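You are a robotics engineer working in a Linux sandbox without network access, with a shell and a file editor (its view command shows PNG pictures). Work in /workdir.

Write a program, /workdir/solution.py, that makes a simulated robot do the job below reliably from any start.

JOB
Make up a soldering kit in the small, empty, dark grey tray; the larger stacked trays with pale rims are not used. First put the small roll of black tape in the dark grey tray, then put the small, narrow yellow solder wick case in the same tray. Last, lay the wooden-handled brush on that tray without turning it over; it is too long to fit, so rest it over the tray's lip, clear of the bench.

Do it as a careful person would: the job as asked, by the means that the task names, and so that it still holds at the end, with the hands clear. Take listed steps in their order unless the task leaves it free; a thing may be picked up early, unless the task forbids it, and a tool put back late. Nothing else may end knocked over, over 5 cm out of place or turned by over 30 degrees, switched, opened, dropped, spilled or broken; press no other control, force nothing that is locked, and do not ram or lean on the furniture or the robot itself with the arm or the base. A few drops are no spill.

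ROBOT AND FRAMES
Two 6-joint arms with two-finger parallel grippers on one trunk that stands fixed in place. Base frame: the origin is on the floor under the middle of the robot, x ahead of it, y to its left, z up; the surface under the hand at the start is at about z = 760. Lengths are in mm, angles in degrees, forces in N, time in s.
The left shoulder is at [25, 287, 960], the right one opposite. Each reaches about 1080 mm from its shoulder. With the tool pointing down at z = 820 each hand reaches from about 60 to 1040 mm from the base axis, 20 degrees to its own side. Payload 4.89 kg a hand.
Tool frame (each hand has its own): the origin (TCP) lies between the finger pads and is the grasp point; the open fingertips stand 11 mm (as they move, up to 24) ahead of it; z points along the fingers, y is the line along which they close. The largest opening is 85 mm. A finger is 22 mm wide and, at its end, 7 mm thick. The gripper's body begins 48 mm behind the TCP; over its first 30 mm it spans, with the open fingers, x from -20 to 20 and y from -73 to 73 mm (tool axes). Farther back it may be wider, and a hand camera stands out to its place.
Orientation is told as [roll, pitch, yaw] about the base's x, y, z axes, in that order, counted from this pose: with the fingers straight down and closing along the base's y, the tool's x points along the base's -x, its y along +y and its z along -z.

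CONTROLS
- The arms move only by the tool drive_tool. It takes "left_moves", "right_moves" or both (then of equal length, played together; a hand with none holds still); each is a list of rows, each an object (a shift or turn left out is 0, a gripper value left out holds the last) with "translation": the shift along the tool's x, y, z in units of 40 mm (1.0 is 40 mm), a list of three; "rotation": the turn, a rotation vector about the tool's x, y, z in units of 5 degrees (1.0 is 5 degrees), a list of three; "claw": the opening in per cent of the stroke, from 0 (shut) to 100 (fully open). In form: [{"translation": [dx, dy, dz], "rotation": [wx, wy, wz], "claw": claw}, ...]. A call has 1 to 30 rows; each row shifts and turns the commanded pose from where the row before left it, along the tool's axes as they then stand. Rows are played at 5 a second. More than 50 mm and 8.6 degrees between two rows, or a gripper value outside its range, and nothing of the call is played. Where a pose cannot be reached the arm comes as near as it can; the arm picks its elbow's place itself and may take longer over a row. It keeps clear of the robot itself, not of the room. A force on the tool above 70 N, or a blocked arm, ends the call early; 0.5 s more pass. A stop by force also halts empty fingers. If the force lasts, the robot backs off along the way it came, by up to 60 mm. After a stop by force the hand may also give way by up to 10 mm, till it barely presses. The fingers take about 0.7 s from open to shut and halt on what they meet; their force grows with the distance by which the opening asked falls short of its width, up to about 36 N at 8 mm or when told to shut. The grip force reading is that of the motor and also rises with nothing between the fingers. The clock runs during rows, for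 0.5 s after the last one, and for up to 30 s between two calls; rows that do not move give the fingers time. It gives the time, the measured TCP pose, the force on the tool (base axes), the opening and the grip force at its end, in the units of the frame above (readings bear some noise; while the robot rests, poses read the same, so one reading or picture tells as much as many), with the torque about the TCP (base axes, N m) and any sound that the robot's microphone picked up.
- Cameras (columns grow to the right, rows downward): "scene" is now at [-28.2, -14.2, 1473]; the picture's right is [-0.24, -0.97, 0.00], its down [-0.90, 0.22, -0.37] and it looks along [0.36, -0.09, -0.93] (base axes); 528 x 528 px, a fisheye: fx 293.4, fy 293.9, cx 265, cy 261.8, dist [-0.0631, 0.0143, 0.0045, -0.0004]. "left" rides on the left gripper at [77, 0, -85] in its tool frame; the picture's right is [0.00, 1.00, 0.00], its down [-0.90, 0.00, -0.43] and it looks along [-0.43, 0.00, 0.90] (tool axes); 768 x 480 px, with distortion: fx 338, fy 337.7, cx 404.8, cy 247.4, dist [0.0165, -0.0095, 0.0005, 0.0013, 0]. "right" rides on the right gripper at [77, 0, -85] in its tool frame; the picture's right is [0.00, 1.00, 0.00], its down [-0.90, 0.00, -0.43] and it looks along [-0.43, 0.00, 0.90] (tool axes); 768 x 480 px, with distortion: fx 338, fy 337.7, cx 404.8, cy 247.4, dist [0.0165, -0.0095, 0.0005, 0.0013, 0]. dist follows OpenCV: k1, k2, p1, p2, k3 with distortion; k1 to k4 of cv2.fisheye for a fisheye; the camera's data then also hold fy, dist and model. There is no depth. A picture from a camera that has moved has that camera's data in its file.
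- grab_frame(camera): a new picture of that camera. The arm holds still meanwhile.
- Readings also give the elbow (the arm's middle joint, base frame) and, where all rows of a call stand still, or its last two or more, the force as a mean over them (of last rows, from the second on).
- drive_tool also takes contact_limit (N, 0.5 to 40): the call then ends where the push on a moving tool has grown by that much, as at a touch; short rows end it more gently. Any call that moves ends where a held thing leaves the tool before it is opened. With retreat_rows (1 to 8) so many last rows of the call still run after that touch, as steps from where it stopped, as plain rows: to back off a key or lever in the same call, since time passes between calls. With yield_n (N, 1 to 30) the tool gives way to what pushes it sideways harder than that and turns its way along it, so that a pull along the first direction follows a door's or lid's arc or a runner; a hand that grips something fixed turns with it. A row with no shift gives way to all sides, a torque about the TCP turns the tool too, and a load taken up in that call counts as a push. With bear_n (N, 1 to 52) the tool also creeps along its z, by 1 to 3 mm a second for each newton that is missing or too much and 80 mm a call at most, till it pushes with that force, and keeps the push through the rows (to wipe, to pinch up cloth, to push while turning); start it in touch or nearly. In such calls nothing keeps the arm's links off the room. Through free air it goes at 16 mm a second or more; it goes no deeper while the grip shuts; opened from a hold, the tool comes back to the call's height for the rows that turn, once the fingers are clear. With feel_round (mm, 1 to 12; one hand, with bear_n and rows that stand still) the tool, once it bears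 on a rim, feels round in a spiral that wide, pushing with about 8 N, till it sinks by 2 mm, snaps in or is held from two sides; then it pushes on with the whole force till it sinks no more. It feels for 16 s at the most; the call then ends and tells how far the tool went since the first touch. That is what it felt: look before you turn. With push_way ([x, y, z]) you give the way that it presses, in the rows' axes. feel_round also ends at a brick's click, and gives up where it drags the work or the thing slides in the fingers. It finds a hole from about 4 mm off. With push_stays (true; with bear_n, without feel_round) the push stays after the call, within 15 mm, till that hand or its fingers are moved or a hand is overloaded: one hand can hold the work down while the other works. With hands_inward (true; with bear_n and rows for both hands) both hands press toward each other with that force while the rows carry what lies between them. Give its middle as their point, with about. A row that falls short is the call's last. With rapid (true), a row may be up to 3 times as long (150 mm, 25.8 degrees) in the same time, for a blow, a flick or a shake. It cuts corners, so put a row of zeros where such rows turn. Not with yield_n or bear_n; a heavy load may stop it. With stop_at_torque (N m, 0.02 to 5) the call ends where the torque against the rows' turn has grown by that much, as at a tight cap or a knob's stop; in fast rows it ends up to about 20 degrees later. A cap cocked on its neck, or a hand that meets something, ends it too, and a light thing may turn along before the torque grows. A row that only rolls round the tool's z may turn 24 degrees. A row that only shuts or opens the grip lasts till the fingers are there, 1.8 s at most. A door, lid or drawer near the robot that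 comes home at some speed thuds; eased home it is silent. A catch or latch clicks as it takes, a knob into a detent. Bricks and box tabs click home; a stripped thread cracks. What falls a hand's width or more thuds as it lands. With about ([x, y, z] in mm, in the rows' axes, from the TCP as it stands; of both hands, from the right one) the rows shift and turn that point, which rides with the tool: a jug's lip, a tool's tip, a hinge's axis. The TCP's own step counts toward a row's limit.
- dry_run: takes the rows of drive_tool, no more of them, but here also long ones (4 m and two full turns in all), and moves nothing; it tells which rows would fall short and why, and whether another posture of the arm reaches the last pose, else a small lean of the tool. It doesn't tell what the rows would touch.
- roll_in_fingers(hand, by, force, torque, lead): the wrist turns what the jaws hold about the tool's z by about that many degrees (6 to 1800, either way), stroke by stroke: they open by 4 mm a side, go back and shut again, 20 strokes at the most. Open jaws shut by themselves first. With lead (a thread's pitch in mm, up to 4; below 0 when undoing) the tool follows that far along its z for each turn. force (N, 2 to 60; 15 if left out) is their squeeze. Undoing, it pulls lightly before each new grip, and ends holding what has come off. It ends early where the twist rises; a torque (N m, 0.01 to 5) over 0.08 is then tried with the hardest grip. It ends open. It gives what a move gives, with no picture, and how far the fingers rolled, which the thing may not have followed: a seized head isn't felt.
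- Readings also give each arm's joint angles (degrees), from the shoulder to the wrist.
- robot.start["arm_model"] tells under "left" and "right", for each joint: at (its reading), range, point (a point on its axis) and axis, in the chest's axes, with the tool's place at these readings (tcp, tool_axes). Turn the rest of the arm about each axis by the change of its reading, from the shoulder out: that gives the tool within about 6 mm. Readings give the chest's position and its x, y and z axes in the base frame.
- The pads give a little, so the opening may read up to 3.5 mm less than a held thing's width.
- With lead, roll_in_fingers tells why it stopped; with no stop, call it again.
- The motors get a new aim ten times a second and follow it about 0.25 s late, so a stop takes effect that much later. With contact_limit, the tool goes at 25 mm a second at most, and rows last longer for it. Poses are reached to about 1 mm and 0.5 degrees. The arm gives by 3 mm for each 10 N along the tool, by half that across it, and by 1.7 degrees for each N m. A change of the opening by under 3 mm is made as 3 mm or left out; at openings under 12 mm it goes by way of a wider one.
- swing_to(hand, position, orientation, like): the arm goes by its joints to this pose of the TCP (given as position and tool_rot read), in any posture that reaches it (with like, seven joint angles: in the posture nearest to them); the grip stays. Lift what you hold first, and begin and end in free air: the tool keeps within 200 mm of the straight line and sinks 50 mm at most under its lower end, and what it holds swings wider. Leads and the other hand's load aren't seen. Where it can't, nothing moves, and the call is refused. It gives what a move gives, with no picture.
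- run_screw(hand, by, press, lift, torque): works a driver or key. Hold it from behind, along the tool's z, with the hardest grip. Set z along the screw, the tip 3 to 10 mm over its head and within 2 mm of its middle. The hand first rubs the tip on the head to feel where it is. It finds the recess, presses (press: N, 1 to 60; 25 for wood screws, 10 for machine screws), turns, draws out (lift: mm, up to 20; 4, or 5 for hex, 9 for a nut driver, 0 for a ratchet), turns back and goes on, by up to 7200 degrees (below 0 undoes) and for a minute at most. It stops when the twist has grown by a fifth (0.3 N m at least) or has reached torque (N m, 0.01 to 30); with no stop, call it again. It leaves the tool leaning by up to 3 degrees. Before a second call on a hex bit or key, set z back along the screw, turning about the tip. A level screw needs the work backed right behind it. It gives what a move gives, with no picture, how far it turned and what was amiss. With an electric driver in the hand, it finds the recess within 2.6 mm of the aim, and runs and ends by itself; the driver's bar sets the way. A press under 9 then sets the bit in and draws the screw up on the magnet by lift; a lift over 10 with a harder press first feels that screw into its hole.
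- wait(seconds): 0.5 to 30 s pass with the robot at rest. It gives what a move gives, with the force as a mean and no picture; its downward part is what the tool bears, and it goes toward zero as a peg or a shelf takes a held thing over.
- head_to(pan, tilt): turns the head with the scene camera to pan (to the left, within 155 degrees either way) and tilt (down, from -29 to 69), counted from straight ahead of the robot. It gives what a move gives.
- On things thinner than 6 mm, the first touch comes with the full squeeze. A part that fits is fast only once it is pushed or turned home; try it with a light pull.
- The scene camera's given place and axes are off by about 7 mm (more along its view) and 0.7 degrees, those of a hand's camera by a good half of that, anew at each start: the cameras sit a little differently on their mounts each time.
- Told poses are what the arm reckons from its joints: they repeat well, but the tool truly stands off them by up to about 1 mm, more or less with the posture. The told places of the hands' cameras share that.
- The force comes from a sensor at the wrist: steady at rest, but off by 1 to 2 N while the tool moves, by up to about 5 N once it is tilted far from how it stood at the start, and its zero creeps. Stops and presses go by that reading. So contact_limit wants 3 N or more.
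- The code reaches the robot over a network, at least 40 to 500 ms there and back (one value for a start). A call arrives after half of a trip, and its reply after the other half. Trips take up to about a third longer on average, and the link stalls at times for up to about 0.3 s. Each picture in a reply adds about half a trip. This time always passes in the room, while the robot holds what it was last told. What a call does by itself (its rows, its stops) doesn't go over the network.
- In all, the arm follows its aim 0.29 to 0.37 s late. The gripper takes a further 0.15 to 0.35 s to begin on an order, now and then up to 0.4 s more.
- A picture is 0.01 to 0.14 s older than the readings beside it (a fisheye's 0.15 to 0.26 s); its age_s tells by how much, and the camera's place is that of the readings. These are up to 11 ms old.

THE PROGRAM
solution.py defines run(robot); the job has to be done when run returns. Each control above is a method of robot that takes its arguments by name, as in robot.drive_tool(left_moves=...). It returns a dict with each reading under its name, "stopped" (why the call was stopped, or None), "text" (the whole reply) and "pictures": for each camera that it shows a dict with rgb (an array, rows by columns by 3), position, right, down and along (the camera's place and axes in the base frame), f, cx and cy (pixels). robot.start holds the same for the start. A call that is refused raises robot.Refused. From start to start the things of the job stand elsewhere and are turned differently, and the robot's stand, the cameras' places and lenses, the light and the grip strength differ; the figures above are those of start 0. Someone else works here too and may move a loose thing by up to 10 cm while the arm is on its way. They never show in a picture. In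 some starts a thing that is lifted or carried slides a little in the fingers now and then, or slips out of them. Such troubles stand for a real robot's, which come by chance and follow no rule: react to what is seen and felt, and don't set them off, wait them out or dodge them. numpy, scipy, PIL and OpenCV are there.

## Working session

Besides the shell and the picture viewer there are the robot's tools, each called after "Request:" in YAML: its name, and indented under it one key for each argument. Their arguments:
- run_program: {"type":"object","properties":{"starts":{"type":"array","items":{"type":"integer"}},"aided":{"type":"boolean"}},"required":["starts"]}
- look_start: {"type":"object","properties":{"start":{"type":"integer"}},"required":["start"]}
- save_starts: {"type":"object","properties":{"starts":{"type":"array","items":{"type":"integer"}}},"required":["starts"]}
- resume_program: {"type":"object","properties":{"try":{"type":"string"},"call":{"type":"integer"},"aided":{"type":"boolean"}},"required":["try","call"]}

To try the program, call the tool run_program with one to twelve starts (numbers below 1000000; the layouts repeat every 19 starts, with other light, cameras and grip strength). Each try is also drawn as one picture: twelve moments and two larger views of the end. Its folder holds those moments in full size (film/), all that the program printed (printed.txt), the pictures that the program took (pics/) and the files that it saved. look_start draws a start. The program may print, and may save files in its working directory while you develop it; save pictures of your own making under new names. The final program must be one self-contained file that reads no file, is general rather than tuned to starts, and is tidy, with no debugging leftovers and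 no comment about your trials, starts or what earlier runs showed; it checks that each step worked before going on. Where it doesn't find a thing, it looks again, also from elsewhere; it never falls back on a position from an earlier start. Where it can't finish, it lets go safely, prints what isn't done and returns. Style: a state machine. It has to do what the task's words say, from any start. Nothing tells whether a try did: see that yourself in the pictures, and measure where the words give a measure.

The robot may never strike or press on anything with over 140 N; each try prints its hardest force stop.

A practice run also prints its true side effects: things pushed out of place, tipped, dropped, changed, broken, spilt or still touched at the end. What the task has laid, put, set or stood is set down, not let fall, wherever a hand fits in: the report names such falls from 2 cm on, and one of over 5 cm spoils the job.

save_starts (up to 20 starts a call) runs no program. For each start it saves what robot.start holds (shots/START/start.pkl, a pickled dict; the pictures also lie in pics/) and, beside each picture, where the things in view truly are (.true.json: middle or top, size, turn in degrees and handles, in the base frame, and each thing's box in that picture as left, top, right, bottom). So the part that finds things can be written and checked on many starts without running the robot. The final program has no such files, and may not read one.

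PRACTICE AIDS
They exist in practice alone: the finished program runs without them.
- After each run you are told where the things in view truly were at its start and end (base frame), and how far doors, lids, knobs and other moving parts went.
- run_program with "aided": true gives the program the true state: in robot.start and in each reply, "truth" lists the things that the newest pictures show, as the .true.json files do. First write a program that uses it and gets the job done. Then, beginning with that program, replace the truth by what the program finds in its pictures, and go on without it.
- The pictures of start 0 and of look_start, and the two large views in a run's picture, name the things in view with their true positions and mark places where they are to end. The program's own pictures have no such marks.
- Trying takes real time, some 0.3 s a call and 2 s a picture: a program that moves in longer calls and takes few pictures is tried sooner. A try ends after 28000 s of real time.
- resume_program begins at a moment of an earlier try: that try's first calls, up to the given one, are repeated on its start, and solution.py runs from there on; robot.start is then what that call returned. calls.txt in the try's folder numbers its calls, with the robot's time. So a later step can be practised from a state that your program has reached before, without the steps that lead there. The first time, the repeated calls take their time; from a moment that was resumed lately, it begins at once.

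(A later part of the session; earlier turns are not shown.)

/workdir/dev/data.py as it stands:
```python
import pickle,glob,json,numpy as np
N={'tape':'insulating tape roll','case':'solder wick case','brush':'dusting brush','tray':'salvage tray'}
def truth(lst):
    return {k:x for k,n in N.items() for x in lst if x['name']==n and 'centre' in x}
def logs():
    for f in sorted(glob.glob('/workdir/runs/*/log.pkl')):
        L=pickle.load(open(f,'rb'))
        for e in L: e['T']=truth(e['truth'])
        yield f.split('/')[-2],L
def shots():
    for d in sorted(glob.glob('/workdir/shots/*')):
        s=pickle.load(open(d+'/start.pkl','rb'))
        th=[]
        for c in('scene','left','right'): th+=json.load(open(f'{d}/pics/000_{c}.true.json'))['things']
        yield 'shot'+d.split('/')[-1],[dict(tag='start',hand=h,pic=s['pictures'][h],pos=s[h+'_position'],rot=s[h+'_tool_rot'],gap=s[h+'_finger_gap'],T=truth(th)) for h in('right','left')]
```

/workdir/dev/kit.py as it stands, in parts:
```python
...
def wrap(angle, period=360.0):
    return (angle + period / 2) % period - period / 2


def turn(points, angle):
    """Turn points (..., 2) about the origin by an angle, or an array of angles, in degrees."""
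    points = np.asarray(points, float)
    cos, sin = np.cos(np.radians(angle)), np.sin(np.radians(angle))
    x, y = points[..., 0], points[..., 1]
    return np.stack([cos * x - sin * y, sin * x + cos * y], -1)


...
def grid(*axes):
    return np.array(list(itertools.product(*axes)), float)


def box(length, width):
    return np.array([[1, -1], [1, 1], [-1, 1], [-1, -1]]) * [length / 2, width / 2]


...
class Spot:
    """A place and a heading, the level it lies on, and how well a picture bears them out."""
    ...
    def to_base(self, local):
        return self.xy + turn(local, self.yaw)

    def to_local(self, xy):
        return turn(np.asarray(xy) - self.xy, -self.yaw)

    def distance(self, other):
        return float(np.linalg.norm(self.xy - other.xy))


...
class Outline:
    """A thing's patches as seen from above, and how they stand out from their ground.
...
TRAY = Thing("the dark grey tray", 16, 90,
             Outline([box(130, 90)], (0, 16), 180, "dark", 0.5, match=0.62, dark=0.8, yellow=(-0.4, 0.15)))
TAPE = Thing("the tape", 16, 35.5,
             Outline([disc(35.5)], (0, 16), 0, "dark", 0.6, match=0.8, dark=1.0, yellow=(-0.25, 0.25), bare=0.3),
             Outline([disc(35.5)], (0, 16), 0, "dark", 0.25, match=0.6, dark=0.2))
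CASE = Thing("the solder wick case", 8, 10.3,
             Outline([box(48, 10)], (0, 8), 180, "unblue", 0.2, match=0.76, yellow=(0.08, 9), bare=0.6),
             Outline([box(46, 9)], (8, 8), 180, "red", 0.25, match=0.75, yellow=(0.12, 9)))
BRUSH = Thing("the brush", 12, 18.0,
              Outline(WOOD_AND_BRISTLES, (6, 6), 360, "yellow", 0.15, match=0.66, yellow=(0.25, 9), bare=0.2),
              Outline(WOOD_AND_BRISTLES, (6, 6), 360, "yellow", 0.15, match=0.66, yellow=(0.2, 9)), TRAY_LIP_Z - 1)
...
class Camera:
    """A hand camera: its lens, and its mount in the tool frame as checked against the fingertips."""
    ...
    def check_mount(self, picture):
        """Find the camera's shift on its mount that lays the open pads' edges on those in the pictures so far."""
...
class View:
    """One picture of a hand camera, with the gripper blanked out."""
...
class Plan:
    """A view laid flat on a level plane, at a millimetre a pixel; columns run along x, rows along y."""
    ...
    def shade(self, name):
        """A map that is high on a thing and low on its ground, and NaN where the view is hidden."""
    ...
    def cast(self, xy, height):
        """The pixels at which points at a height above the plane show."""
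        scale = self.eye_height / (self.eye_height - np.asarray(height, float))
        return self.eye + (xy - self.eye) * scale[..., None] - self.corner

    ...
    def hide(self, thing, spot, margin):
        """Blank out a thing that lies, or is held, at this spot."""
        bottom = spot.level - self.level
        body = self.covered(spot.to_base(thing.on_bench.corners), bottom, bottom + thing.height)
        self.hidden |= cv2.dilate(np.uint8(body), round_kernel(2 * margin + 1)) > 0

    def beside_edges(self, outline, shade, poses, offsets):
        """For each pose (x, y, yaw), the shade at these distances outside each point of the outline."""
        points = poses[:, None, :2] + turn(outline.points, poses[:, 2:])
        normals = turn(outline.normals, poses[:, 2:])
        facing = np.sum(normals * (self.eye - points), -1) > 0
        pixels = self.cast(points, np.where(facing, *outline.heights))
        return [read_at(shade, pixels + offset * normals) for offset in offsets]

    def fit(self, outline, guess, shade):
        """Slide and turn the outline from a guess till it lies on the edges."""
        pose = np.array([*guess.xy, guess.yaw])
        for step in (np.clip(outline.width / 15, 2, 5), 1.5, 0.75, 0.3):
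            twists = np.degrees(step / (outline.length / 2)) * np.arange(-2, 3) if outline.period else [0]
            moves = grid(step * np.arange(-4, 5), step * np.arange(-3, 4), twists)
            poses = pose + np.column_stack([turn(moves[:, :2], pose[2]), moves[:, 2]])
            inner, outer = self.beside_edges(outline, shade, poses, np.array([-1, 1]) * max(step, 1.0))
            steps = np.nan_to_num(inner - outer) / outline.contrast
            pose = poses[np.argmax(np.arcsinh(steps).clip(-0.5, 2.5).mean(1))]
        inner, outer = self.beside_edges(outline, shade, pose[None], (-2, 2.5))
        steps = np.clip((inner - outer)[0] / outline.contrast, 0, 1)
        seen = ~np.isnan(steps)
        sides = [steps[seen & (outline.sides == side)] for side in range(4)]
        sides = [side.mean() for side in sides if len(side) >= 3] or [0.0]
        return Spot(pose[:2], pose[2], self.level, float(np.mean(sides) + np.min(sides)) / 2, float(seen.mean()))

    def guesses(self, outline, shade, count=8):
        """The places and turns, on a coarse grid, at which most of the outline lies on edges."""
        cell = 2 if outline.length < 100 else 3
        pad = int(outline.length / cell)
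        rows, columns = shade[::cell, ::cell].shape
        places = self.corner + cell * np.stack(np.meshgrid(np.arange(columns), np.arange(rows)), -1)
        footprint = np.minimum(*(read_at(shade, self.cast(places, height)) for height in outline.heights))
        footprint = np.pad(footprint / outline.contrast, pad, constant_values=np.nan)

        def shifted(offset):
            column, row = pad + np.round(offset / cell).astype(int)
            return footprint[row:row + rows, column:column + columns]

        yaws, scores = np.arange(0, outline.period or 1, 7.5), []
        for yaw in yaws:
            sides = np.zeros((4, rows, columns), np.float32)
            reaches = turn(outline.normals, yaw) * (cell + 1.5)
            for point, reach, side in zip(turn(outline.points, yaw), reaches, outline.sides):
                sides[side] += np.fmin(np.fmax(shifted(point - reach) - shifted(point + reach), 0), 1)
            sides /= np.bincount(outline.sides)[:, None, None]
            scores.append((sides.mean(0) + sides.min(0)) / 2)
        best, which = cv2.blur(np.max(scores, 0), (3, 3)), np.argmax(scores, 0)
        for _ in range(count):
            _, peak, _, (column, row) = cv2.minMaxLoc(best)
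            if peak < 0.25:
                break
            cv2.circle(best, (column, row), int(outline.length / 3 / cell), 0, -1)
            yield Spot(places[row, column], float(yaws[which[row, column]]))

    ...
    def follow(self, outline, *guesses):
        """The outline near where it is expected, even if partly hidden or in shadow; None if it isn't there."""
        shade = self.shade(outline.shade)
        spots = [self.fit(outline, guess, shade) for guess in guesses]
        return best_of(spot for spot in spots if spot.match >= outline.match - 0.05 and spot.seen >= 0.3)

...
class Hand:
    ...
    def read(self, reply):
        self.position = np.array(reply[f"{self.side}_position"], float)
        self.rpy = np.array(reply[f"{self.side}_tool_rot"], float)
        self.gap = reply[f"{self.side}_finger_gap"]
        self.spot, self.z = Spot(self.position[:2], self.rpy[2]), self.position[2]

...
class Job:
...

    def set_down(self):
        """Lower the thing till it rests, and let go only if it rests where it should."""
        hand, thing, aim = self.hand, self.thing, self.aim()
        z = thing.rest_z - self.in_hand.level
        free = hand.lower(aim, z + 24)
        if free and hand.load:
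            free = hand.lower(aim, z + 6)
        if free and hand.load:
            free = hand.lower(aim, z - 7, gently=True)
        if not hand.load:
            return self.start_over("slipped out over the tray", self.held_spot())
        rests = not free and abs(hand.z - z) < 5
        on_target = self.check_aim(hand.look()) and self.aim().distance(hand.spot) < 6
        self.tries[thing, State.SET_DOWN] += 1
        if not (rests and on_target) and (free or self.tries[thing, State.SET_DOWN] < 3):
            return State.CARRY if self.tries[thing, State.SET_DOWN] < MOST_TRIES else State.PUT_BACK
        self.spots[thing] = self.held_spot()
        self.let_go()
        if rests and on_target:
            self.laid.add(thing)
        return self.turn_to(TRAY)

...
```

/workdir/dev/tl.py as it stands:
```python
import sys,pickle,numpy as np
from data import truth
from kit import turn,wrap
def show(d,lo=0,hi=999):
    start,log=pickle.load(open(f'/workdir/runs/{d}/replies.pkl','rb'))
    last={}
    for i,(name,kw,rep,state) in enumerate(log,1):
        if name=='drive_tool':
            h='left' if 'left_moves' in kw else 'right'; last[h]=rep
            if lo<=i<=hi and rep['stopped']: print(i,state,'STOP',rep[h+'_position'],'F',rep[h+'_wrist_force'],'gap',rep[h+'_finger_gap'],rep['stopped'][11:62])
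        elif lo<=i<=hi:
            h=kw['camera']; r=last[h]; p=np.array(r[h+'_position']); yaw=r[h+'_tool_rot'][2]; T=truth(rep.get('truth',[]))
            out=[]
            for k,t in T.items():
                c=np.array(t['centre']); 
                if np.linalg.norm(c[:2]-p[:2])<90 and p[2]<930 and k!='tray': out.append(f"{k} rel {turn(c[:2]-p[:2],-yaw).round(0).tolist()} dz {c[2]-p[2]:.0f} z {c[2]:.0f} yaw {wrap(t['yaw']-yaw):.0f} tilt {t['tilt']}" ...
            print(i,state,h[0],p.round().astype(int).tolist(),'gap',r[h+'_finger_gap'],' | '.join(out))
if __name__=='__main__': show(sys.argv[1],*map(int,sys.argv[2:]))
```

```bash
cd /workdir/dev; python tl.py 005_start24 40 66; echo; python tl.py 005_start30 18 42; echo; python tl.py 005_start32 40 62; echo; python tl.py 005_start41 40 50
cat > replay.py <<'E'
import os; os.environ['OPENBLAS_NUM_THREADS']='1'
import sys,pickle,numpy as np,kit
from data import truth
from kit import *
class Done(Exception): pass
def load(d):
    start,log=pickle.load(open(f'/workdir/runs/{d}/replies.pkl','rb'))
    cams={}; last={h:start for h in('left','right')}; out=[]
    for h in last:
        cams[h]=Camera(start['pictures'][h],np.array(start[h+'_position']),start[h+'_tool_rot']); cams[h].check_mount(start['pictures'][h])
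    for i,(name,kw,rep,state) in enumerate(log,1):
        if name=='drive_tool': last['left' if 'left_moves' in kw else 'right']=rep; continue
        h=kw['camera']; r=last[h]; gap=r[h+'_finger_gap']; pic=rep['pictures'][h]
        if gap>84 and not cams[h].checked: cams[h].check_mount(pic)
        out.append(dict(i=i,state=state,hand=h,pos=np.array(r[h+'_position']),yaw=r[h+'_tool_rot'][2],gap=gap,pic=pic,cam=cams[h],T=truth(rep.get('truth',[])),run=d))
    return out
E
cat > ev5.py <<'E'
from replay import *
import glob,multiprocessing as mp
TH=dict(tape=TAPE,case=CASE,brush=BRUSH)
def work(d):
    rows=[]
    for e in load(d):
        if e['state'] not in('grip','carry','set_down'): continue
        k='tape' if e['gap']>28 else 'brush' if e['gap']>13.5 else 'case'; th=TH[k]; t=e['T'].get(k)
        if not t: continue
        V=View(e['cam'],e['pic'],e['gap']); hand=Spot(e['pos'][:2],e['yaw'])
        held=Spot(np.array(t['centre'][:2]),t['yaw'],t['centre'][2]-th.height/2)
        o=th.on_bench if e['state']=='grip' else th.on_tray
        reach=int(o.length/2.5//8)*8
        P=Plan(V,held.xy,150,held.level); s=P.follow(o,*[replace(held,xy=held.to_base([a,0])) for a in range(-reach,reach+1,8)])
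        err=None if s is None else turn(s.xy-held.xy,-e['yaw'])
        terr=None
        if e['state']!='grip' and 'tray' in e['T']:
            tr=Spot(np.array(e['T']['tray']['centre'][:2]),e['T']['tray']['yaw']); P=Plan(V,tr.xy,190); P.hide(th,held,4)
            f=P.follow(TRAY.on_bench,tr); terr=(99,0,0,0) if f is None else (f.distance(tr),abs(wrap(f.yaw-tr.yaw,180)),f.match,f.seen)
        rows.append((k,e['state'],d,e['i'],err,s and (round(s.match,2),round(s.seen,2)),terr))
    return rows
if __name__=='__main__':
    ds=[f.split('/')[-2] for f in sorted(glob.glob('/workdir/runs/*/replies.pkl'))]
    with mp.Pool(2) as p: rows=sum(p.imap(work,ds),[])
    for k in TH:
        for st in('grip','carry','set_down'):
            R=[r for r in rows if r[:2]==(k,st)]; E=np.array([r[4] for r in R if r[4] is not None]).reshape(-1,2)
            print(k,st,len(R),'found',len(E),'along',np.sort(E[:,0].round(0)).astype(int).tolist())
            if st!='grip':
                Te=np.array([r[6] for r in R if r[6]]); print('     tray err max',Te.max(0).round(1),'min',Te.min(0).round(2),'median',np.median(Te,0).round(1))
E
python ev5.py
```

```text
40 grip r [662, -219, 843] gap 10.5 case rel [1.0, -1.0] dz -21 z 822 yaw 0 tilt 0
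42 carry r [587, -20, 842] gap 10.5 tape rel [-50.0, -1.0] dz -70 z 772 yaw -175 tilt 0 | case rel [2.0, 0.0] dz -21 z 821 yaw -0 tilt 1
45 set_down STOP [589.5, -19.6, 788.7] F [0.4, 0.4, 1.7] gap 10.5 row 12 (right hand): the force on the tool changed 
46 set_down r [590, -20, 789] gap 10.5 tape rel [-51.0, -3.0] dz -17 z 772 yaw -175 tilt 0 | case rel [2.0, 0.0] dz -21 z 768 yaw 0 tilt 1
49 carry r [597, -26, 842] gap 10.5 tape rel [-61.0, -3.0] dz -70 z 772 yaw -175 tilt 0 | case rel [1.0, 0.0] dz -20 z 822 yaw 0 tilt 1
52 set_down STOP [595.7, -26.5, 788.6] F [0.0, 0.1, 1.0] gap 10.5 row 11 (right hand): the force on the tool changed 
53 set_down r [596, -26, 789] gap 10.5 tape rel [-60.0, -2.0] dz -17 z 772 yaw -175 tilt 0 | case rel [1.0, 1.0] dz -21 z 768 yaw -0 tilt 1
56 carry r [584, -14, 842] gap 10.5 tape rel [-43.0, -3.0] dz -70 z 772 yaw -175 tilt 0 | case rel [2.0, 0.0] dz -20 z 822 yaw 0 tilt 1
58 carry r [593, -25, 843] gap 10.5 tape rel [-57.0, -2.0] dz -71 z 772 yaw -174 tilt 0 | case rel [2.0, 0.0] dz -21 z 822 yaw -0 tilt 0
61 set_down STOP [592.4, -24.1, 788.5] F [-0.4, 0.5, 1.3] gap 10.5 row 12 (right hand): the force on the tool changed 
62 set_down r [592, -24, 788] gap 10.5 tape rel [-56.0, -2.0] dz -16 z 772 yaw -175 tilt 0 | case rel [2.0, 0.0] dz -20 z 768 yaw 0 tilt 1

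18 grip r [602, -236, 842] gap 35.5 tape rel [3.0, 0.0] dz -16 z 826 yaw 133 tilt 0
20 carry r [489, -141, 842] gap 35.5 tape rel [2.0, 1.0] dz -16 z 826 yaw 133 tilt 0
23 set_down STOP [491.5, -140.2, 788.3] F [0.0, 0.2, 0.6] gap 35.5 row 9 (right hand): the force on the tool changed b
24 set_down r [492, -140, 788] gap 35.5 tape rel [2.0, 0.0] dz -16 z 772 yaw 134 tilt 0
27 carry r [492, -141, 842] gap 35.5 tape rel [2.0, 1.0] dz -16 z 826 yaw 134 tilt 0
30 set_down STOP [491.8, -140.7, 787.9] F [-0.2, -0.2, 0.5] gap 35.5 row 12 (right hand): the force on the tool changed 
31 set_down r [492, -141, 788] gap 35.5 tape rel [3.0, 0.0] dz -16 z 772 yaw 134 tilt 0
34 carry r [491, -141, 842] gap 35.5 tape rel [3.0, 1.0] dz -17 z 825 yaw 134 tilt 0
37 set_down STOP [491.5, -139.8, 788.2] F [0.3, -0.2, 1.0] gap 35.5 row 11 (right hand): the force on the tool changed 
38 set_down r [492, -140, 788] gap 35.5 tape rel [3.0, -0.0] dz -16 z 772 yaw 134 tilt 0

40 grip r [466, -420, 842] gap 10.4 case rel [1.0, 0.0] dz -20 z 822 yaw 0 tilt 1
42 carry r [484, -37, 843] gap 10.4 tape rel [-51.0, -1.0] dz -71 z 772 yaw 176 tilt 0 | case rel [2.0, 0.0] dz -21 z 822 yaw -0 tilt 0
45 set_down STOP [484.1, -35.8, 788.7] F [0.2, 0.1, 0.5] gap 10.4 row 10 (right hand): the force on the tool changed 
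46 set_down r [484, -36, 789] gap 10.4 tape rel [-49.0, -3.0] dz -17 z 772 yaw 176 tilt 0 | case rel [1.0, -0.0] dz -21 z 768 yaw -0 tilt 0
49 carry r [490, -42, 842] gap 10.4 tape rel [-58.0, -2.0] dz -70 z 772 yaw 176 tilt 0 | case rel [1.0, -0.0] dz -20 z 822 yaw 0 tilt 0
52 set_down STOP [490.6, -41.6, 788.6] F [0.2, 0.0, 0.9] gap 10.4 row 11 (right hand): the force on the tool changed 
53 set_down r [491, -42, 789] gap 10.4 tape rel [-58.0, -2.0] dz -17 z 772 yaw 176 tilt 0 | case rel [2.0, -0.0] dz -21 z 768 yaw -0 tilt 0
56 carry r [484, -36, 843] gap 10.4 tape rel [-50.0, -3.0] dz -71 z 772 yaw 176 tilt 0 | case rel [2.0, 0.0] dz -21 z 822 yaw 0 tilt 0
59 set_down STOP [485.8, -37.5, 788.6] F [-0.2, -0.1, 0.5] gap 10.4 row 10 (right hand): the force on the tool changed 
60 set_down r [486, -38, 789] gap 10.4 tape rel [-52.0, -3.0] dz -17 z 772 yaw 176 tilt 0 | case rel [2.0, -0.0] dz -21 z 768 yaw -0 tilt 0

40 grip r [460, -315, 842] gap 10.4 case rel [0.0, 1.0] dz -20 z 822 yaw 0 tilt 0
42 carry r [500, -108, 843] gap 10.4 tape rel [-53.0, -0.0] dz -71 z 772 yaw 73 tilt 0 | case rel [0.0, 0.0] dz -20 z 823 yaw -0 tilt 0
45 put_back STOP [460.3, -314.5, 784.1] F [-0.3, -0.4, 1.4] gap 10.4 row 11 (right hand): the force on the tool changed 
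50 inspect r [527, -92, 909] gap 85.2 tape rel [-10.0, 31.0] dz -137 z 772 yaw -33 tilt 0
tape grip 15 found 15 along [-3, -2, -2, -2, -1, -1, -1, -1, 0, 0, 0, 0, 0, 0, 1]
tape carry 17 found 16 along [-2, -2, -2, -2, -1, -1, -1, -1, -1, 0, 0, 0, 0, 0, 0, 0]
     tray err max [2.3 0.7 1.  0.8] min [0.2  0.   0.96 0.55] median [1.1 0.3 1.  0.6]
tape set_down 17 found 17 along [-3, -2, -2, -2, -2, -1, -1, -1, -1, 0, 0, 0, 0, 1, 1, 2, 3]
     tray err max [99.   1.1  1.   0.7] min [0. 0. 0. 0.] median [1.2 0.3 1.  0.5]
case grip 18 found 13 along [-1, -1, -1, -1, 0, 0, 0, 0, 0, 0, 1, 1, 1]
case carry 24 found 6 along [-9, -6, -6, -5, -5, 1]
     tray err max [99.   0.9  1.   0.8] min [0.3 0.  0.  0. ] median [0.8 0.3 1.  0.8]
case set_down 20 found 18 along [-11, -3, -2, -2, -2, -2, -2, -2, -2, -1, -1, -1, -1, -1, -1, -1, 0, 0]
     tray err max [14.   4.3  1.   0.7] min [0.1  0.   0.77 0.36] median [0.9 0.4 1.  0.4]
brush grip 15 found 15 along [0, 0, 0, 0, 1, 1, 1, 1, 1, 1, 2, 2, 2, 2, 4]
brush carry 15 found 15 along [-1, 0, 0, 0, 0, 0, 1, 1, 1, 2, 2, 2, 2, 4, 4]
     tray err max [4.7 1.9 1.  0.6] min [0.42 0.   0.94 0.46] median [1.2 0.5 1.  0.5]
brush set_down 15 found 15 along [0, 0, 0, 0, 1, 1, 1, 1, 1, 2, 2, 2, 2, 3, 4]
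     tray err max [4.2 1.9 1.  0.5] min [0.34 0.   0.94 0.36] median [1.1 0.8 1.  0.4]
```

```bash
cd /workdir/dev; cat > dbg2.py <<'E'
from replay import *
import glob
TH=dict(tape=TAPE,case=CASE,brush=BRUSH)
ims=[]
for d in [f.split('/')[-2] for f in sorted(glob.glob('/workdir/runs/*/replies.pkl'))]:
    prev=None
    for e in load(d):
        if e['state'] not in('grip','carry','set_down'): continue
        k='tape' if e['gap']>28 else 'brush' if e['gap']>13.5 else 'case'; th=TH[k]; t=e['T'].get(k)
        if not t: continue
        rel=np.r_[turn(np.array(t['centre'][:2])-e['pos'][:2],-e['yaw']),t['centre'][2]-e['pos'][2],t['tilt']]
        if e['state']!='grip' and prev is not None and np.abs(rel-prev).max()>1.9: print('slide?',d,e['i'],k,prev.round(1),rel.round(1))
        prev=rel
        if e['state']=='grip' or 'tray' not in e['T']: continue
        V=View(e['cam'],e['pic'],e['gap'])
        held=Spot(np.array(t['centre'][:2]),t['yaw'],t['centre'][2]-th.height/2)
        tr=Spot(np.array(e['T']['tray']['centre'][:2]),e['T']['tray']['yaw']); P=Plan(V,tr.xy,190); P.hide(th,held,4)
        f=P.fit(TRAY.on_bench,tr,P.shade('dark'))
        if f.distance(tr)>3.2 or f.match<.7 or f.seen<.3:
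            print(d,e['i'],e['state'],k,tr.to_local(f.xy).round(1),round(wrap(f.yaw-tr.yaw,180),1),round(f.match,2),round(f.seen,2))
            a=np.clip(np.exp(P.log)**.6*200,0,255).astype(np.uint8); a[P.hidden]=(200,220,255); a=cv2.resize(a[80:300,80:300],None,fx=1.6,fy=1.6)
            for s,c in((tr,(0,200,0)),(f,(255,0,0))):
                o=TRAY.on_bench; pts=s.to_base(o.points); n=turn(o.normals,s.yaw); px=P.cast(pts,np.where(np.sum(n*(P.eye-pts),-1)>0,0,16))
                for p in px: cv2.circle(a,tuple(((p-80+.5)*1.6).astype(int).tolist()),1,c,-1)
            ims.append(a)
ims=ims[:8]; ims+=[ims[0]*0]*(8-len(ims))
cv2.imwrite('z.png',np.vstack([np.hstack(ims[:4]),np.hstack(ims[4:])])[...,::-1])
E
python dbg2.py
```

```text
slide? 005_start21 20 tape [  0.1  -0.2 -15.3   0. ] [  0.    0.2 -13.2   1. ]
005_start24 53 set_down case [-3.3 -0.4] -0.4 1.0 0.45
005_start24 62 set_down case [-14.  -0.] -0.4 1.0 0.45
005_start24 89 carry brush [-3.1  1.9] 0.0 0.96 0.52
005_start24 93 set_down brush [-3.6  2.1] 0.4 0.94 0.43
005_start30 24 set_down tape [1.2 0.5] 0.0 0.41 0.5
005_start30 31 set_down tape [1.2 0.2] 0.0 0.36 0.5
005_start30 38 set_down tape [1.5 0.8] -0.1 0.43 0.48
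005_start30 78 carry brush [-3.8 -0.3] -0.1 0.97 0.46
005_start30 82 set_down brush [-3.2 -1.5] -1.7 1.0 0.36
005_start32 53 set_down case [-10.3   0.8] -0.4 1.0 0.45
slide? 005_start32 79 brush [ -1.6   0.5 -18.4   1. ] [ -2.3  -0.  -22.6   2. ]
005_start32 79 carry brush [-3.8  1.1] 0.0 1.0 0.5
005_start33 65 carry brush [-4.7  0.3] 0.5 1.0 0.5
005_start33 69 set_down brush [-4.   0.3] 0.5 1.0 0.39
005_start34 24 set_down tape [0.5 0.8] 0.3 0.65 0.5
005_start37 58 carry case [ 0.3 -0.8] -0.4 0.67 0.79
005_start37 67 carry case [ 0.9 -0.8] -0.3 0.51 0.8
005_start37 88 carry case [ 0.3 -1. ] -0.3 0.65 0.79
slide? 005_start37 110 brush [-12.7   0.6 -18.7   0. ] [-12.8   0.6 -21.3   3. ]
005_start41 42 carry case [-1.5  0.4] -1.1 0.54 0.79
005_start41 63 carry case [-1.5  0.3] -1.1 0.54 0.79
```

View /workdir/dev/z.png

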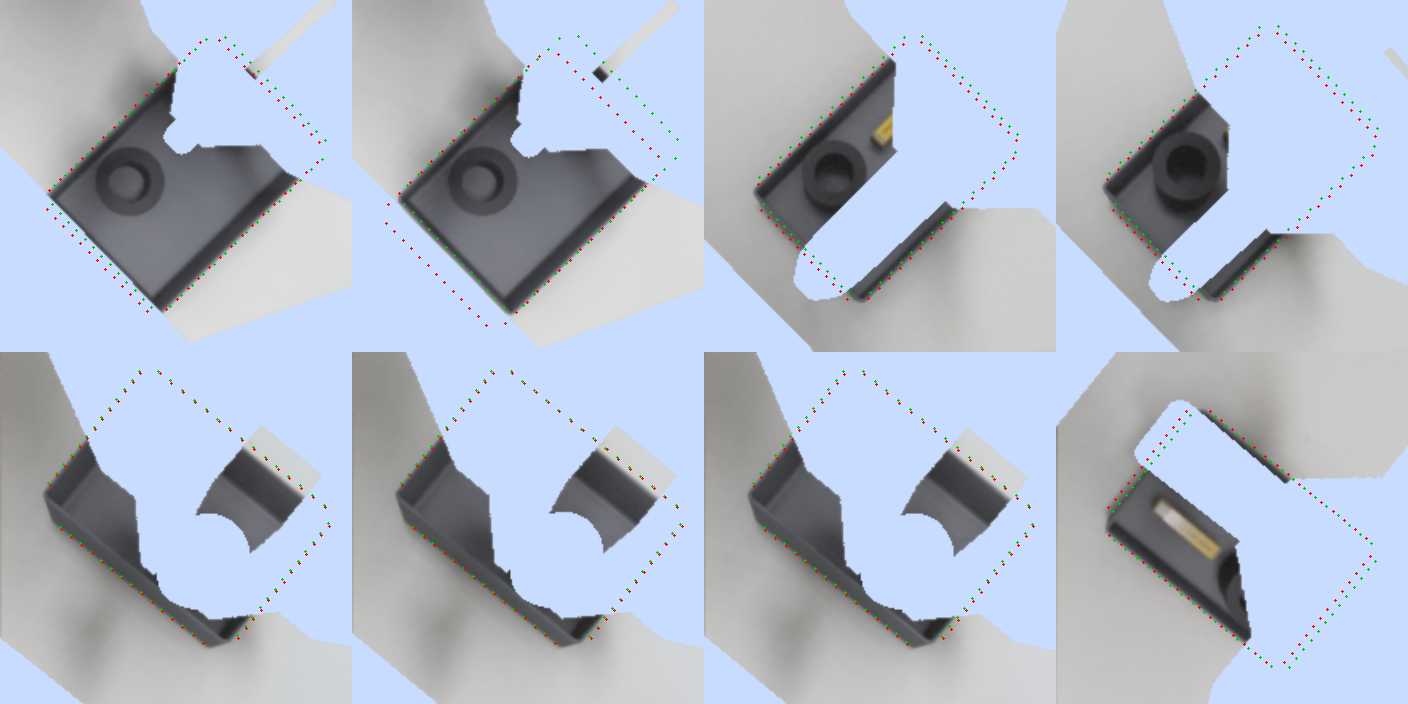

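```bash
cd /workdir/dev; cat > dbg3.py <<'E'
from replay import *
import glob
TH=dict(tape=TAPE,case=CASE,brush=BRUSH)
o=TRAY.on_bench
for d in ['005_start30','005_start24','005_start33','005_start41','005_start37']:
    for e in load(d):
        if e['state'] not in('inspect','carry','set_down') or 'tray' not in e['T']: continue
        if d!='005_start30' and not(e['gap']<20 and e['state']=='carry' ): continue
        V=View(e['cam'],e['pic'],e['gap'])
        tr=Spot(np.array(e['T']['tray']['centre'][:2]),e['T']['tray']['yaw']); P=Plan(V,tr.xy,190)
        if e['gap']<80:
            k='tape' if e['gap']>28 else 'brush' if e['gap']>13.5 else 'case'; th=TH[k]; t=e['T'].get(k)
            P.hide(th,Spot(np.array(t['centre'][:2]),t['yaw'],t['centre'][2]-th.height/2),4)
        offs=np.arange(-8,8.1,.5); S=np.array(P.beside_edges(o,P.shade('dark'),np.array([[*tr.xy,tr.yaw]]),offs))[:,0]
        D=S[:-2]-S[2:]; out=[]
        for side in range(4):
            m=(o.sides==side)&~np.isnan(D[6:-6]).any(0)
            if m.sum()<2: continue
            prof=np.nanmean(D[:,m],1); n=turn(o.normals[m][0],tr.yaw); eye=np.dot(n,P.eye-tr.to_base(o.points[m][0]))
            tn=turn(n,-e['yaw']); nm='near' if tn[0]<-.7 else 'far' if tn[0]>.7 else 'side'
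            out.append(f"{nm}(eye {eye:.0f},n{m.sum()}) {offs[1:-1][np.nanargmax(prof)]:+.1f} c{np.nanmean(S[8,m]-S[-6,m]):.1f}")
        print(d[9:],e['i'],e['state'][:4],e['hand'][0],e['cam'].shift.round(1),int(e['pos'][2]),' | '.join(out))
E
python dbg3.py 2>/dev/null
```

```text
30 7 insp r [ 2.8 -1.3  2.2] 910 side(eye -110,n13) -3.5 c1.2 | near(eye 24,n15) +0.5 c1.0 | side(eye -20,n13) +0.5 c1.1 | far(eye -114,n15) -3.5 c1.2
30 20 carr r [ 2.8 -1.3  2.2] 842 side(eye -44,n5) -2.0 c1.7 | near(eye 56,n15) +0.5 c1.0 | side(eye -86,n11) -0.5 c1.5
30 24 set_ r [ 2.8 -1.3  2.2] 788 side(eye -40,n2) -3.0 c2.0 | near(eye 56,n15) +0.5 c1.0 | side(eye -90,n5) -1.5 c1.3 | far(eye -146,n5) -4.5 c0.5
30 27 carr r [ 2.8 -1.3  2.2] 842 side(eye -40,n5) -2.0 c1.7 | near(eye 55,n15) +0.5 c0.9 | side(eye -90,n12) -0.5 c1.5
30 31 set_ r [ 2.8 -1.3  2.2] 787 side(eye -42,n2) -3.5 c1.9 | near(eye 55,n15) +0.0 c1.0 | side(eye -88,n5) -1.5 c1.4 | far(eye -145,n5) -4.5 c0.6
30 34 carr r [ 2.8 -1.3  2.2] 841 side(eye -42,n5) -2.0 c1.7 | near(eye 55,n15) +0.5 c0.9 | side(eye -88,n12) -0.5 c1.5
30 38 set_ r [ 2.8 -1.3  2.2] 788 side(eye -41,n2) -3.0 c2.1 | near(eye 56,n15) +0.5 c1.0 | side(eye -89,n5) -1.5 c1.3 | far(eye -146,n5) -5.0 c0.4
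30 43 insp r [ 2.8 -1.3  2.2] 909 side(eye -108,n13) -3.5 c1.3 | near(eye 23,n15) +0.5 c1.1 | side(eye -22,n13) +0.0 c1.2 | far(eye -113,n15) -3.0 c1.3
30 56 carr r [ 2.8 -1.3  2.2] 842 far(eye -174,n2) -4.0 c0.9 | side(eye -27,n6) -0.5 c1.8 | near(eye 44,n13) +0.0 c0.9 | side(eye -63,n10) -1.5 c1.6
30 60 set_ r [ 2.8 -1.3  2.2] 788 side(eye -30,n3) -1.0 c1.9 | near(eye 43,n13) +0.0 c1.1 | side(eye -60,n5) -2.0 c1.8
30 65 insp r [ 2.8 -1.3  2.2] 909 side(eye -108,n13) -3.5 c1.3 | near(eye 21,n15) +0.5 c1.1 | side(eye -22,n13) +0.5 c1.2 | far(eye -111,n15) -3.0 c1.4
30 78 carr r [ 2.8 -1.3  2.2] 843 side(eye -65,n12) -1.5 c1.9 | near(eye 30,n6) +0.0 c0.8
30 82 set_ r [ 2.8 -1.3  2.2] 800 side(eye -65,n7) -1.5 c1.9 | near(eye 33,n6) +3.0 c1.1 | side(eye -25,n4) -2.5 c2.1
30 87 insp r [ 2.8 -1.3  2.2] 909 side(eye -111,n13) -3.5 c1.1 | near(eye 22,n15) +0.5 c1.1 | side(eye -19,n13) -1.0 c0.7 | far(eye -112,n15) -3.0 c1.4
24 42 carr r [ 3.  -4.  -1.3] 841 side(eye -66,n15) -1.0 c1.8 | near(eye -10,n13) +0.0 c1.0 | side(eye -24,n13) -0.5 c1.7
24 49 carr r [ 3.  -4.  -1.3] 842 far(eye -108,n3) -3.5 c1.1 | side(eye -64,n15) -1.0 c1.9 | near(eye -22,n13) +2.0 c1.2 | side(eye -26,n14) -0.5 c1.7
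24 56 carr r [ 3.  -4.  -1.3] 842 side(eye -64,n15) -1.0 c1.8 | near(eye -4,n13) +0.5 c1.0 | side(eye -26,n12) -0.5 c1.7
24 58 carr r [ 3.  -4.  -1.3] 842 far(eye -113,n3) -3.0 c1.1 | side(eye -64,n15) -1.0 c1.8 | near(eye -17,n13) +0.0 c1.1 | side(eye -26,n14) -0.5 c1.7
24 89 carr l [-3.2  1.   2.2] 842 side(eye -24,n9) +1.5 c1.2 | near(eye 11,n7) +1.0 c0.9 | side(eye -66,n13) -3.0 c1.4
33 42 carr r [-2.2 -5.5  5.2] 843 side(eye -66,n15) -1.0 c1.8 | near(eye -17,n13) +1.5 c1.2 | side(eye -24,n13) +0.0 c1.5
33 65 carr l [-3.8 -0.5  4.3] 843 side(eye -27,n7) -2.0 c1.9 | near(eye 11,n5) +4.0 c0.9 | side(eye -63,n13) -1.0 c1.9
41 42 carr r [3.  0.  1.3] 843 near(eye -12,n13) -2.0 c1.6 | side(eye -28,n13) -2.0 c1.7 | far(eye -118,n3) -1.5 c1.7 | side(eye -62,n15) -1.5 c1.7
41 63 carr r [3.  0.  1.3] 842 near(eye -13,n13) -2.0 c1.6 | side(eye -28,n13) -0.5 c1.7 | far(eye -117,n3) -1.5 c1.7 | side(eye -62,n15) -1.5 c1.7
41 85 carr r [3.  0.  1.3] 843 side(eye -62,n14) -1.0 c1.9 | near(eye 16,n5) +0.5 c0.9 | side(eye -28,n9) -1.0 c1.7
37 58 carr r [ 1.8  1.8 -1.3] 843 far(eye -117,n3) -2.5 c1.5 | side(eye -61,n15) -1.5 c1.6 | near(eye -13,n13) -1.0 c1.2 | side(eye -29,n13) -1.5 c1.8
37 65 carr r [ 1.8  1.8 -1.3] 843 side(eye -60,n15) -1.5 c1.7 | near(eye -1,n13) -1.0 c1.0 | side(eye -30,n11) -1.5 c1.8
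37 67 carr r [ 1.8  1.8 -1.3] 842 far(eye -115,n3) -2.5 c1.5 | side(eye -61,n15) -1.5 c1.7 | near(eye -15,n13) -1.0 c1.3 | side(eye -29,n13) -1.5 c1.8
37 88 carr r [ 1.8  1.8 -1.3] 843 far(eye -119,n3) -3.0 c1.5 | side(eye -62,n15) -1.5 c1.6 | near(eye -11,n13) +0.5 c1.2 | side(eye -28,n13) -1.5 c1.8
37 110 carr r [ 1.8  1.8 -1.3] 843 side(eye -25,n5) -1.0 c1.6 | near(eye 5,n6) -1.5 c1.2 | side(eye -65,n15) -1.0 c1.9
```

```bash
cd /workdir/dev; python - <<'E'
s=open('kit.py').read()
a=s.index('    def fit(self'); b=s.index('    def guesses(self')
s=s[:a]+'''    def fit(self, outline, guess, shade):
        """Slide and turn the outline from a guess till it lies on the edges; each of its four sides counts alike."""
        pose = np.array([*guess.xy, guess.yaw])
        on_side = np.eye(4)[outline.sides]
        for step in (np.clip(outline.width / 15, 2, 4), 1.5, 0.75, 0.3):
            twists = np.degrees(step / (outline.length / 2)) * np.arange(-2, 3) if outline.period else [0]
            moves = grid(step * np.arange(-4, 5), step * np.arange(-3, 4), twists)
            poses = pose + np.column_stack([turn(moves[:, :2], pose[2]), moves[:, 2]])
            inner, outer = self.beside_edges(outline, shade, poses, np.array([-1, 1]) * max(step, 1.0))
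            steps = np.arcsinh((inner - outer) / outline.contrast).clip(-0.5, 2.5)
            sides = np.nan_to_num(steps) @ on_side / (~np.isnan(steps) @ on_side + 2)
            pose = poses[np.argmax(sides.mean(1) - 0.01 * np.linalg.norm(poses[:, :2] - guess.xy, axis=1))]
        reach = np.clip(outline.width / 12, 2, 3.5)
        inner, outer = self.beside_edges(outline, shade, pose[None], (-reach, reach + 0.5))
        steps = np.clip((inner - outer)[0] / outline.contrast, 0, 1)
        seen = ~np.isnan(steps)
        sides = [steps[seen & (outline.sides == side)] for side in range(4)]
        sides = [side.mean() for side in sides if len(side) > 3] or [0.0]
        return Spot(pose[:2], pose[2], self.level, float(np.mean(sides) + np.min(sides)) / 2, float(seen.mean()))

'''+s[b:]
s=s.replace('Outline([box(130, 90)], (0, 16), 180','Outline([box(128.5, 88.5)], (0, 15), 180')
s=s.replace('WOOD_AND_BRISTLES, (6, 6)','WOOD_AND_BRISTLES, (8, 8)')
open('kit.py','w').write(s)
E
cat > ev6.py <<'E'
from replay import *
import glob,multiprocessing as mp
cv2.setNumThreads(1)
TH=dict(tape=TAPE,case=CASE,brush=BRUSH)
rng=np.random.default_rng(0)
def spot(t,h): return Spot(np.array(t['centre'][:2]),t['yaw'],t['centre'][2]-h/2)
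def noisy(s): return replace(s,xy=s.xy+rng.uniform(-3,3,2),yaw=s.yaw+rng.uniform(-1.5,1.5))
def work(d):
    rows=[]
    for e in load(d):
        V=View(e['cam'],e['pic'],e['gap']); st=e['state']; T=e['T']
        def rec(k,o,P,s,yaw=None):
            f=P.fit(o,noisy(s),P.shade(o.shade)); 
            rows.append((k,st,d[9:]+'#'+str(e['i']),*turn(f.xy-s.xy,-e['yaw']),wrap(f.yaw-s.yaw,180) if o.period else 0,f.match,f.seen))
        near=[k for k in TH if k in T and np.linalg.norm(e['pos'][:2]-T[k]['centre'][:2])<20]
        if st in('locate','reach'):
            for k in near:
                s=replace(spot(T[k],TH[k].height),level=760); rec(k,TH[k].on_bench,Plan(V,s.xy,110),s)
        if st in('grip','carry','set_down'):
            k='tape' if e['gap']>28 else 'brush' if e['gap']>13.5 else 'case'; th=TH[k]
            if k not in T: continue
            s=spot(T[k],th.height); rec(k,th.on_bench if st=='grip' else th.on_tray,Plan(V,s.xy,150,s.level),s)
            if st!='grip' and 'tray' in T:
                tr=spot(T['tray'],16); P=Plan(V,tr.xy,190); P.hide(th,s,4); rec('tray/'+k,TRAY.on_bench,P,tr)
        if st=='inspect' and 'tray' in T:
            tr=spot(T['tray'],16); rec('tray',TRAY.on_bench,Plan(V,tr.xy,190),tr)
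            for k,th in TH.items():
                if k in T and np.linalg.norm(tr.xy-T[k]['centre'][:2])<50:
                    s=replace(spot(T[k],th.height),level=th.rest_z)
                    rec(k,th.on_tray,Plan(V,tr.xy,160,th.rest_z,None if k=='brush' else tr.to_base(box(122,82))),s)
    return rows
if __name__=='__main__':
    ds=[f.split('/')[-2] for f in sorted(glob.glob('/workdir/runs/*/replies.pkl'))]
    with mp.Pool(2) as p: rows=sum(p.imap(work,ds),[])
    for key in sorted({r[:2] for r in rows}):
        R=[r for r in rows if r[:2]==key]; A=np.array([r[3:] for r in R]); w=min(R,key=lambda r:r[6])
        print('%-11s %-8s n%3d  x %+.1f [%+.1f %+.1f]  y [%+.1f %+.1f] yaw %.1f  match min %.2f p10 %.2f seen %.2f'%(*key,len(R),A[:,0].mean(),A[:,0].min(),A[:,0].max(),A[:,1].min(),A[:,1].max(),np.abs(A[:,2]).max(),A[:,3].min(),np.percentile(A[:,3],10),A[:,4].min()),w[2])
E
python ev6.py
```

```text
brush       carry    n 15  x +0.2 [-1.8 +2.8]  y [-0.8 +1.6] yaw 1.1  match min 0.60 p10 0.64 seen 0.43 32#79
brush       grip     n 15  x +0.6 [-0.9 +3.0]  y [-1.6 +1.7] yaw 0.8  match min 0.67 p10 0.68 seen 0.45 30#76
brush       inspect  n 15  x -0.5 [-2.6 +1.3]  y [-2.0 +1.3] yaw 0.8  match min 0.78 p10 0.88 seen 1.00 1#74
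brush       locate   n 17  x -0.9 [-3.6 +1.1]  y [-1.9 +1.8] yaw 0.7  match min 0.77 p10 0.83 seen 1.00 41#74
brush       reach    n 15  x -0.2 [-3.5 +2.3]  y [-1.4 +1.5] yaw 0.8  match min 0.61 p10 0.62 seen 1.00 41#77
brush       set_down n 15  x +0.6 [-0.8 +2.3]  y [-0.8 +1.4] yaw 0.9  match min 0.68 p10 0.69 seen 0.43 30#82
case        carry    n 24  x -4.8 [-9.5 +4.3]  y [-9.5 +8.0] yaw 20.4  match min 0.00 p10 0.25 seen 0.12 21#42
case        grip     n 18  x -1.2 [-3.2 +1.6]  y [-2.2 +2.6] yaw 8.8  match min 0.47 p10 0.65 seen 0.30 30#54
case        inspect  n 30  x -1.0 [-3.7 +0.6]  y [-1.6 +1.2] yaw 1.2  match min 1.00 p10 1.00 seen 0.85 1#51
case        locate   n 19  x -0.8 [-1.9 +0.6]  y [-2.4 +0.7] yaw 1.1  match min 1.00 p10 1.00 seen 1.00 1#31
case        reach    n 18  x -1.2 [-2.8 +0.5]  y [-1.2 +0.5] yaw 3.7  match min 0.95 p10 0.98 seen 1.00 41#55
case        set_down n 20  x -1.5 [-2.9 +0.1]  y [-2.1 +7.1] yaw 12.0  match min 0.00 p10 1.00 seen 0.23 30#60
tape        carry    n 17  x -0.7 [-2.2 +0.4]  y [-1.2 +1.3] yaw 0.0  match min 0.74 p10 1.00 seen 0.50 12#20
tape        grip     n 15  x -0.9 [-2.4 +0.7]  y [-0.6 +0.5] yaw 0.0  match min 1.00 p10 1.00 seen 0.52 1#18
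tape        inspect  n 47  x -1.0 [-2.3 +0.2]  y [-2.0 +1.6] yaw 0.0  match min 0.53 p10 0.81 seen 0.78 23#74
tape        locate   n 15  x -0.9 [-2.2 +0.7]  y [-2.1 +0.9] yaw 0.0  match min 1.00 p10 1.00 seen 1.00 1#9
tape        reach    n 15  x -0.9 [-2.2 +0.4]  y [-1.1 +1.1] yaw 0.0  match min 1.00 p10 1.00 seen 1.00 1#12
tape        set_down n 17  x -0.6 [-2.4 +2.7]  y [-4.5 +4.5] yaw 0.0  match min 0.56 p10 0.84 seen 0.52 12#24
tray        inspect  n 62  x -1.0 [-3.1 +0.7]  y [-1.9 +1.3] yaw 0.8  match min 0.78 p10 0.80 seen 1.00 21#82
tray/brush  carry    n 15  x -1.3 [-4.4 +0.4]  y [-0.9 +1.6] yaw 0.8  match min 0.96 p10 1.00 seen 0.36 1#65
tray/brush  set_down n 15  x -1.5 [-5.2 -0.1]  y [-1.0 +1.2] yaw 1.4  match min 0.95 p10 1.00 seen 0.34 1#69
tray/case   carry    n 24  x -0.9 [-2.0 +0.3]  y [-0.6 +0.9] yaw 1.1  match min 1.00 p10 1.00 seen 0.54 1#42
tray/case   set_down n 20  x -0.4 [-1.7 +0.7]  y [-0.8 +1.1] yaw 1.6  match min 0.96 p10 1.00 seen 0.36 1#46
tray/tape   carry    n 17  x -0.7 [-2.3 +0.5]  y [-1.5 +0.9] yaw 0.7  match min 1.00 p10 1.00 seen 0.55 1#20
tray/tape   set_down n 17  x -0.5 [-1.6 +0.9]  y [-1.1 +1.1] yaw 0.9  match min 1.00 p10 1.00 seen 0.46 1#24
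```

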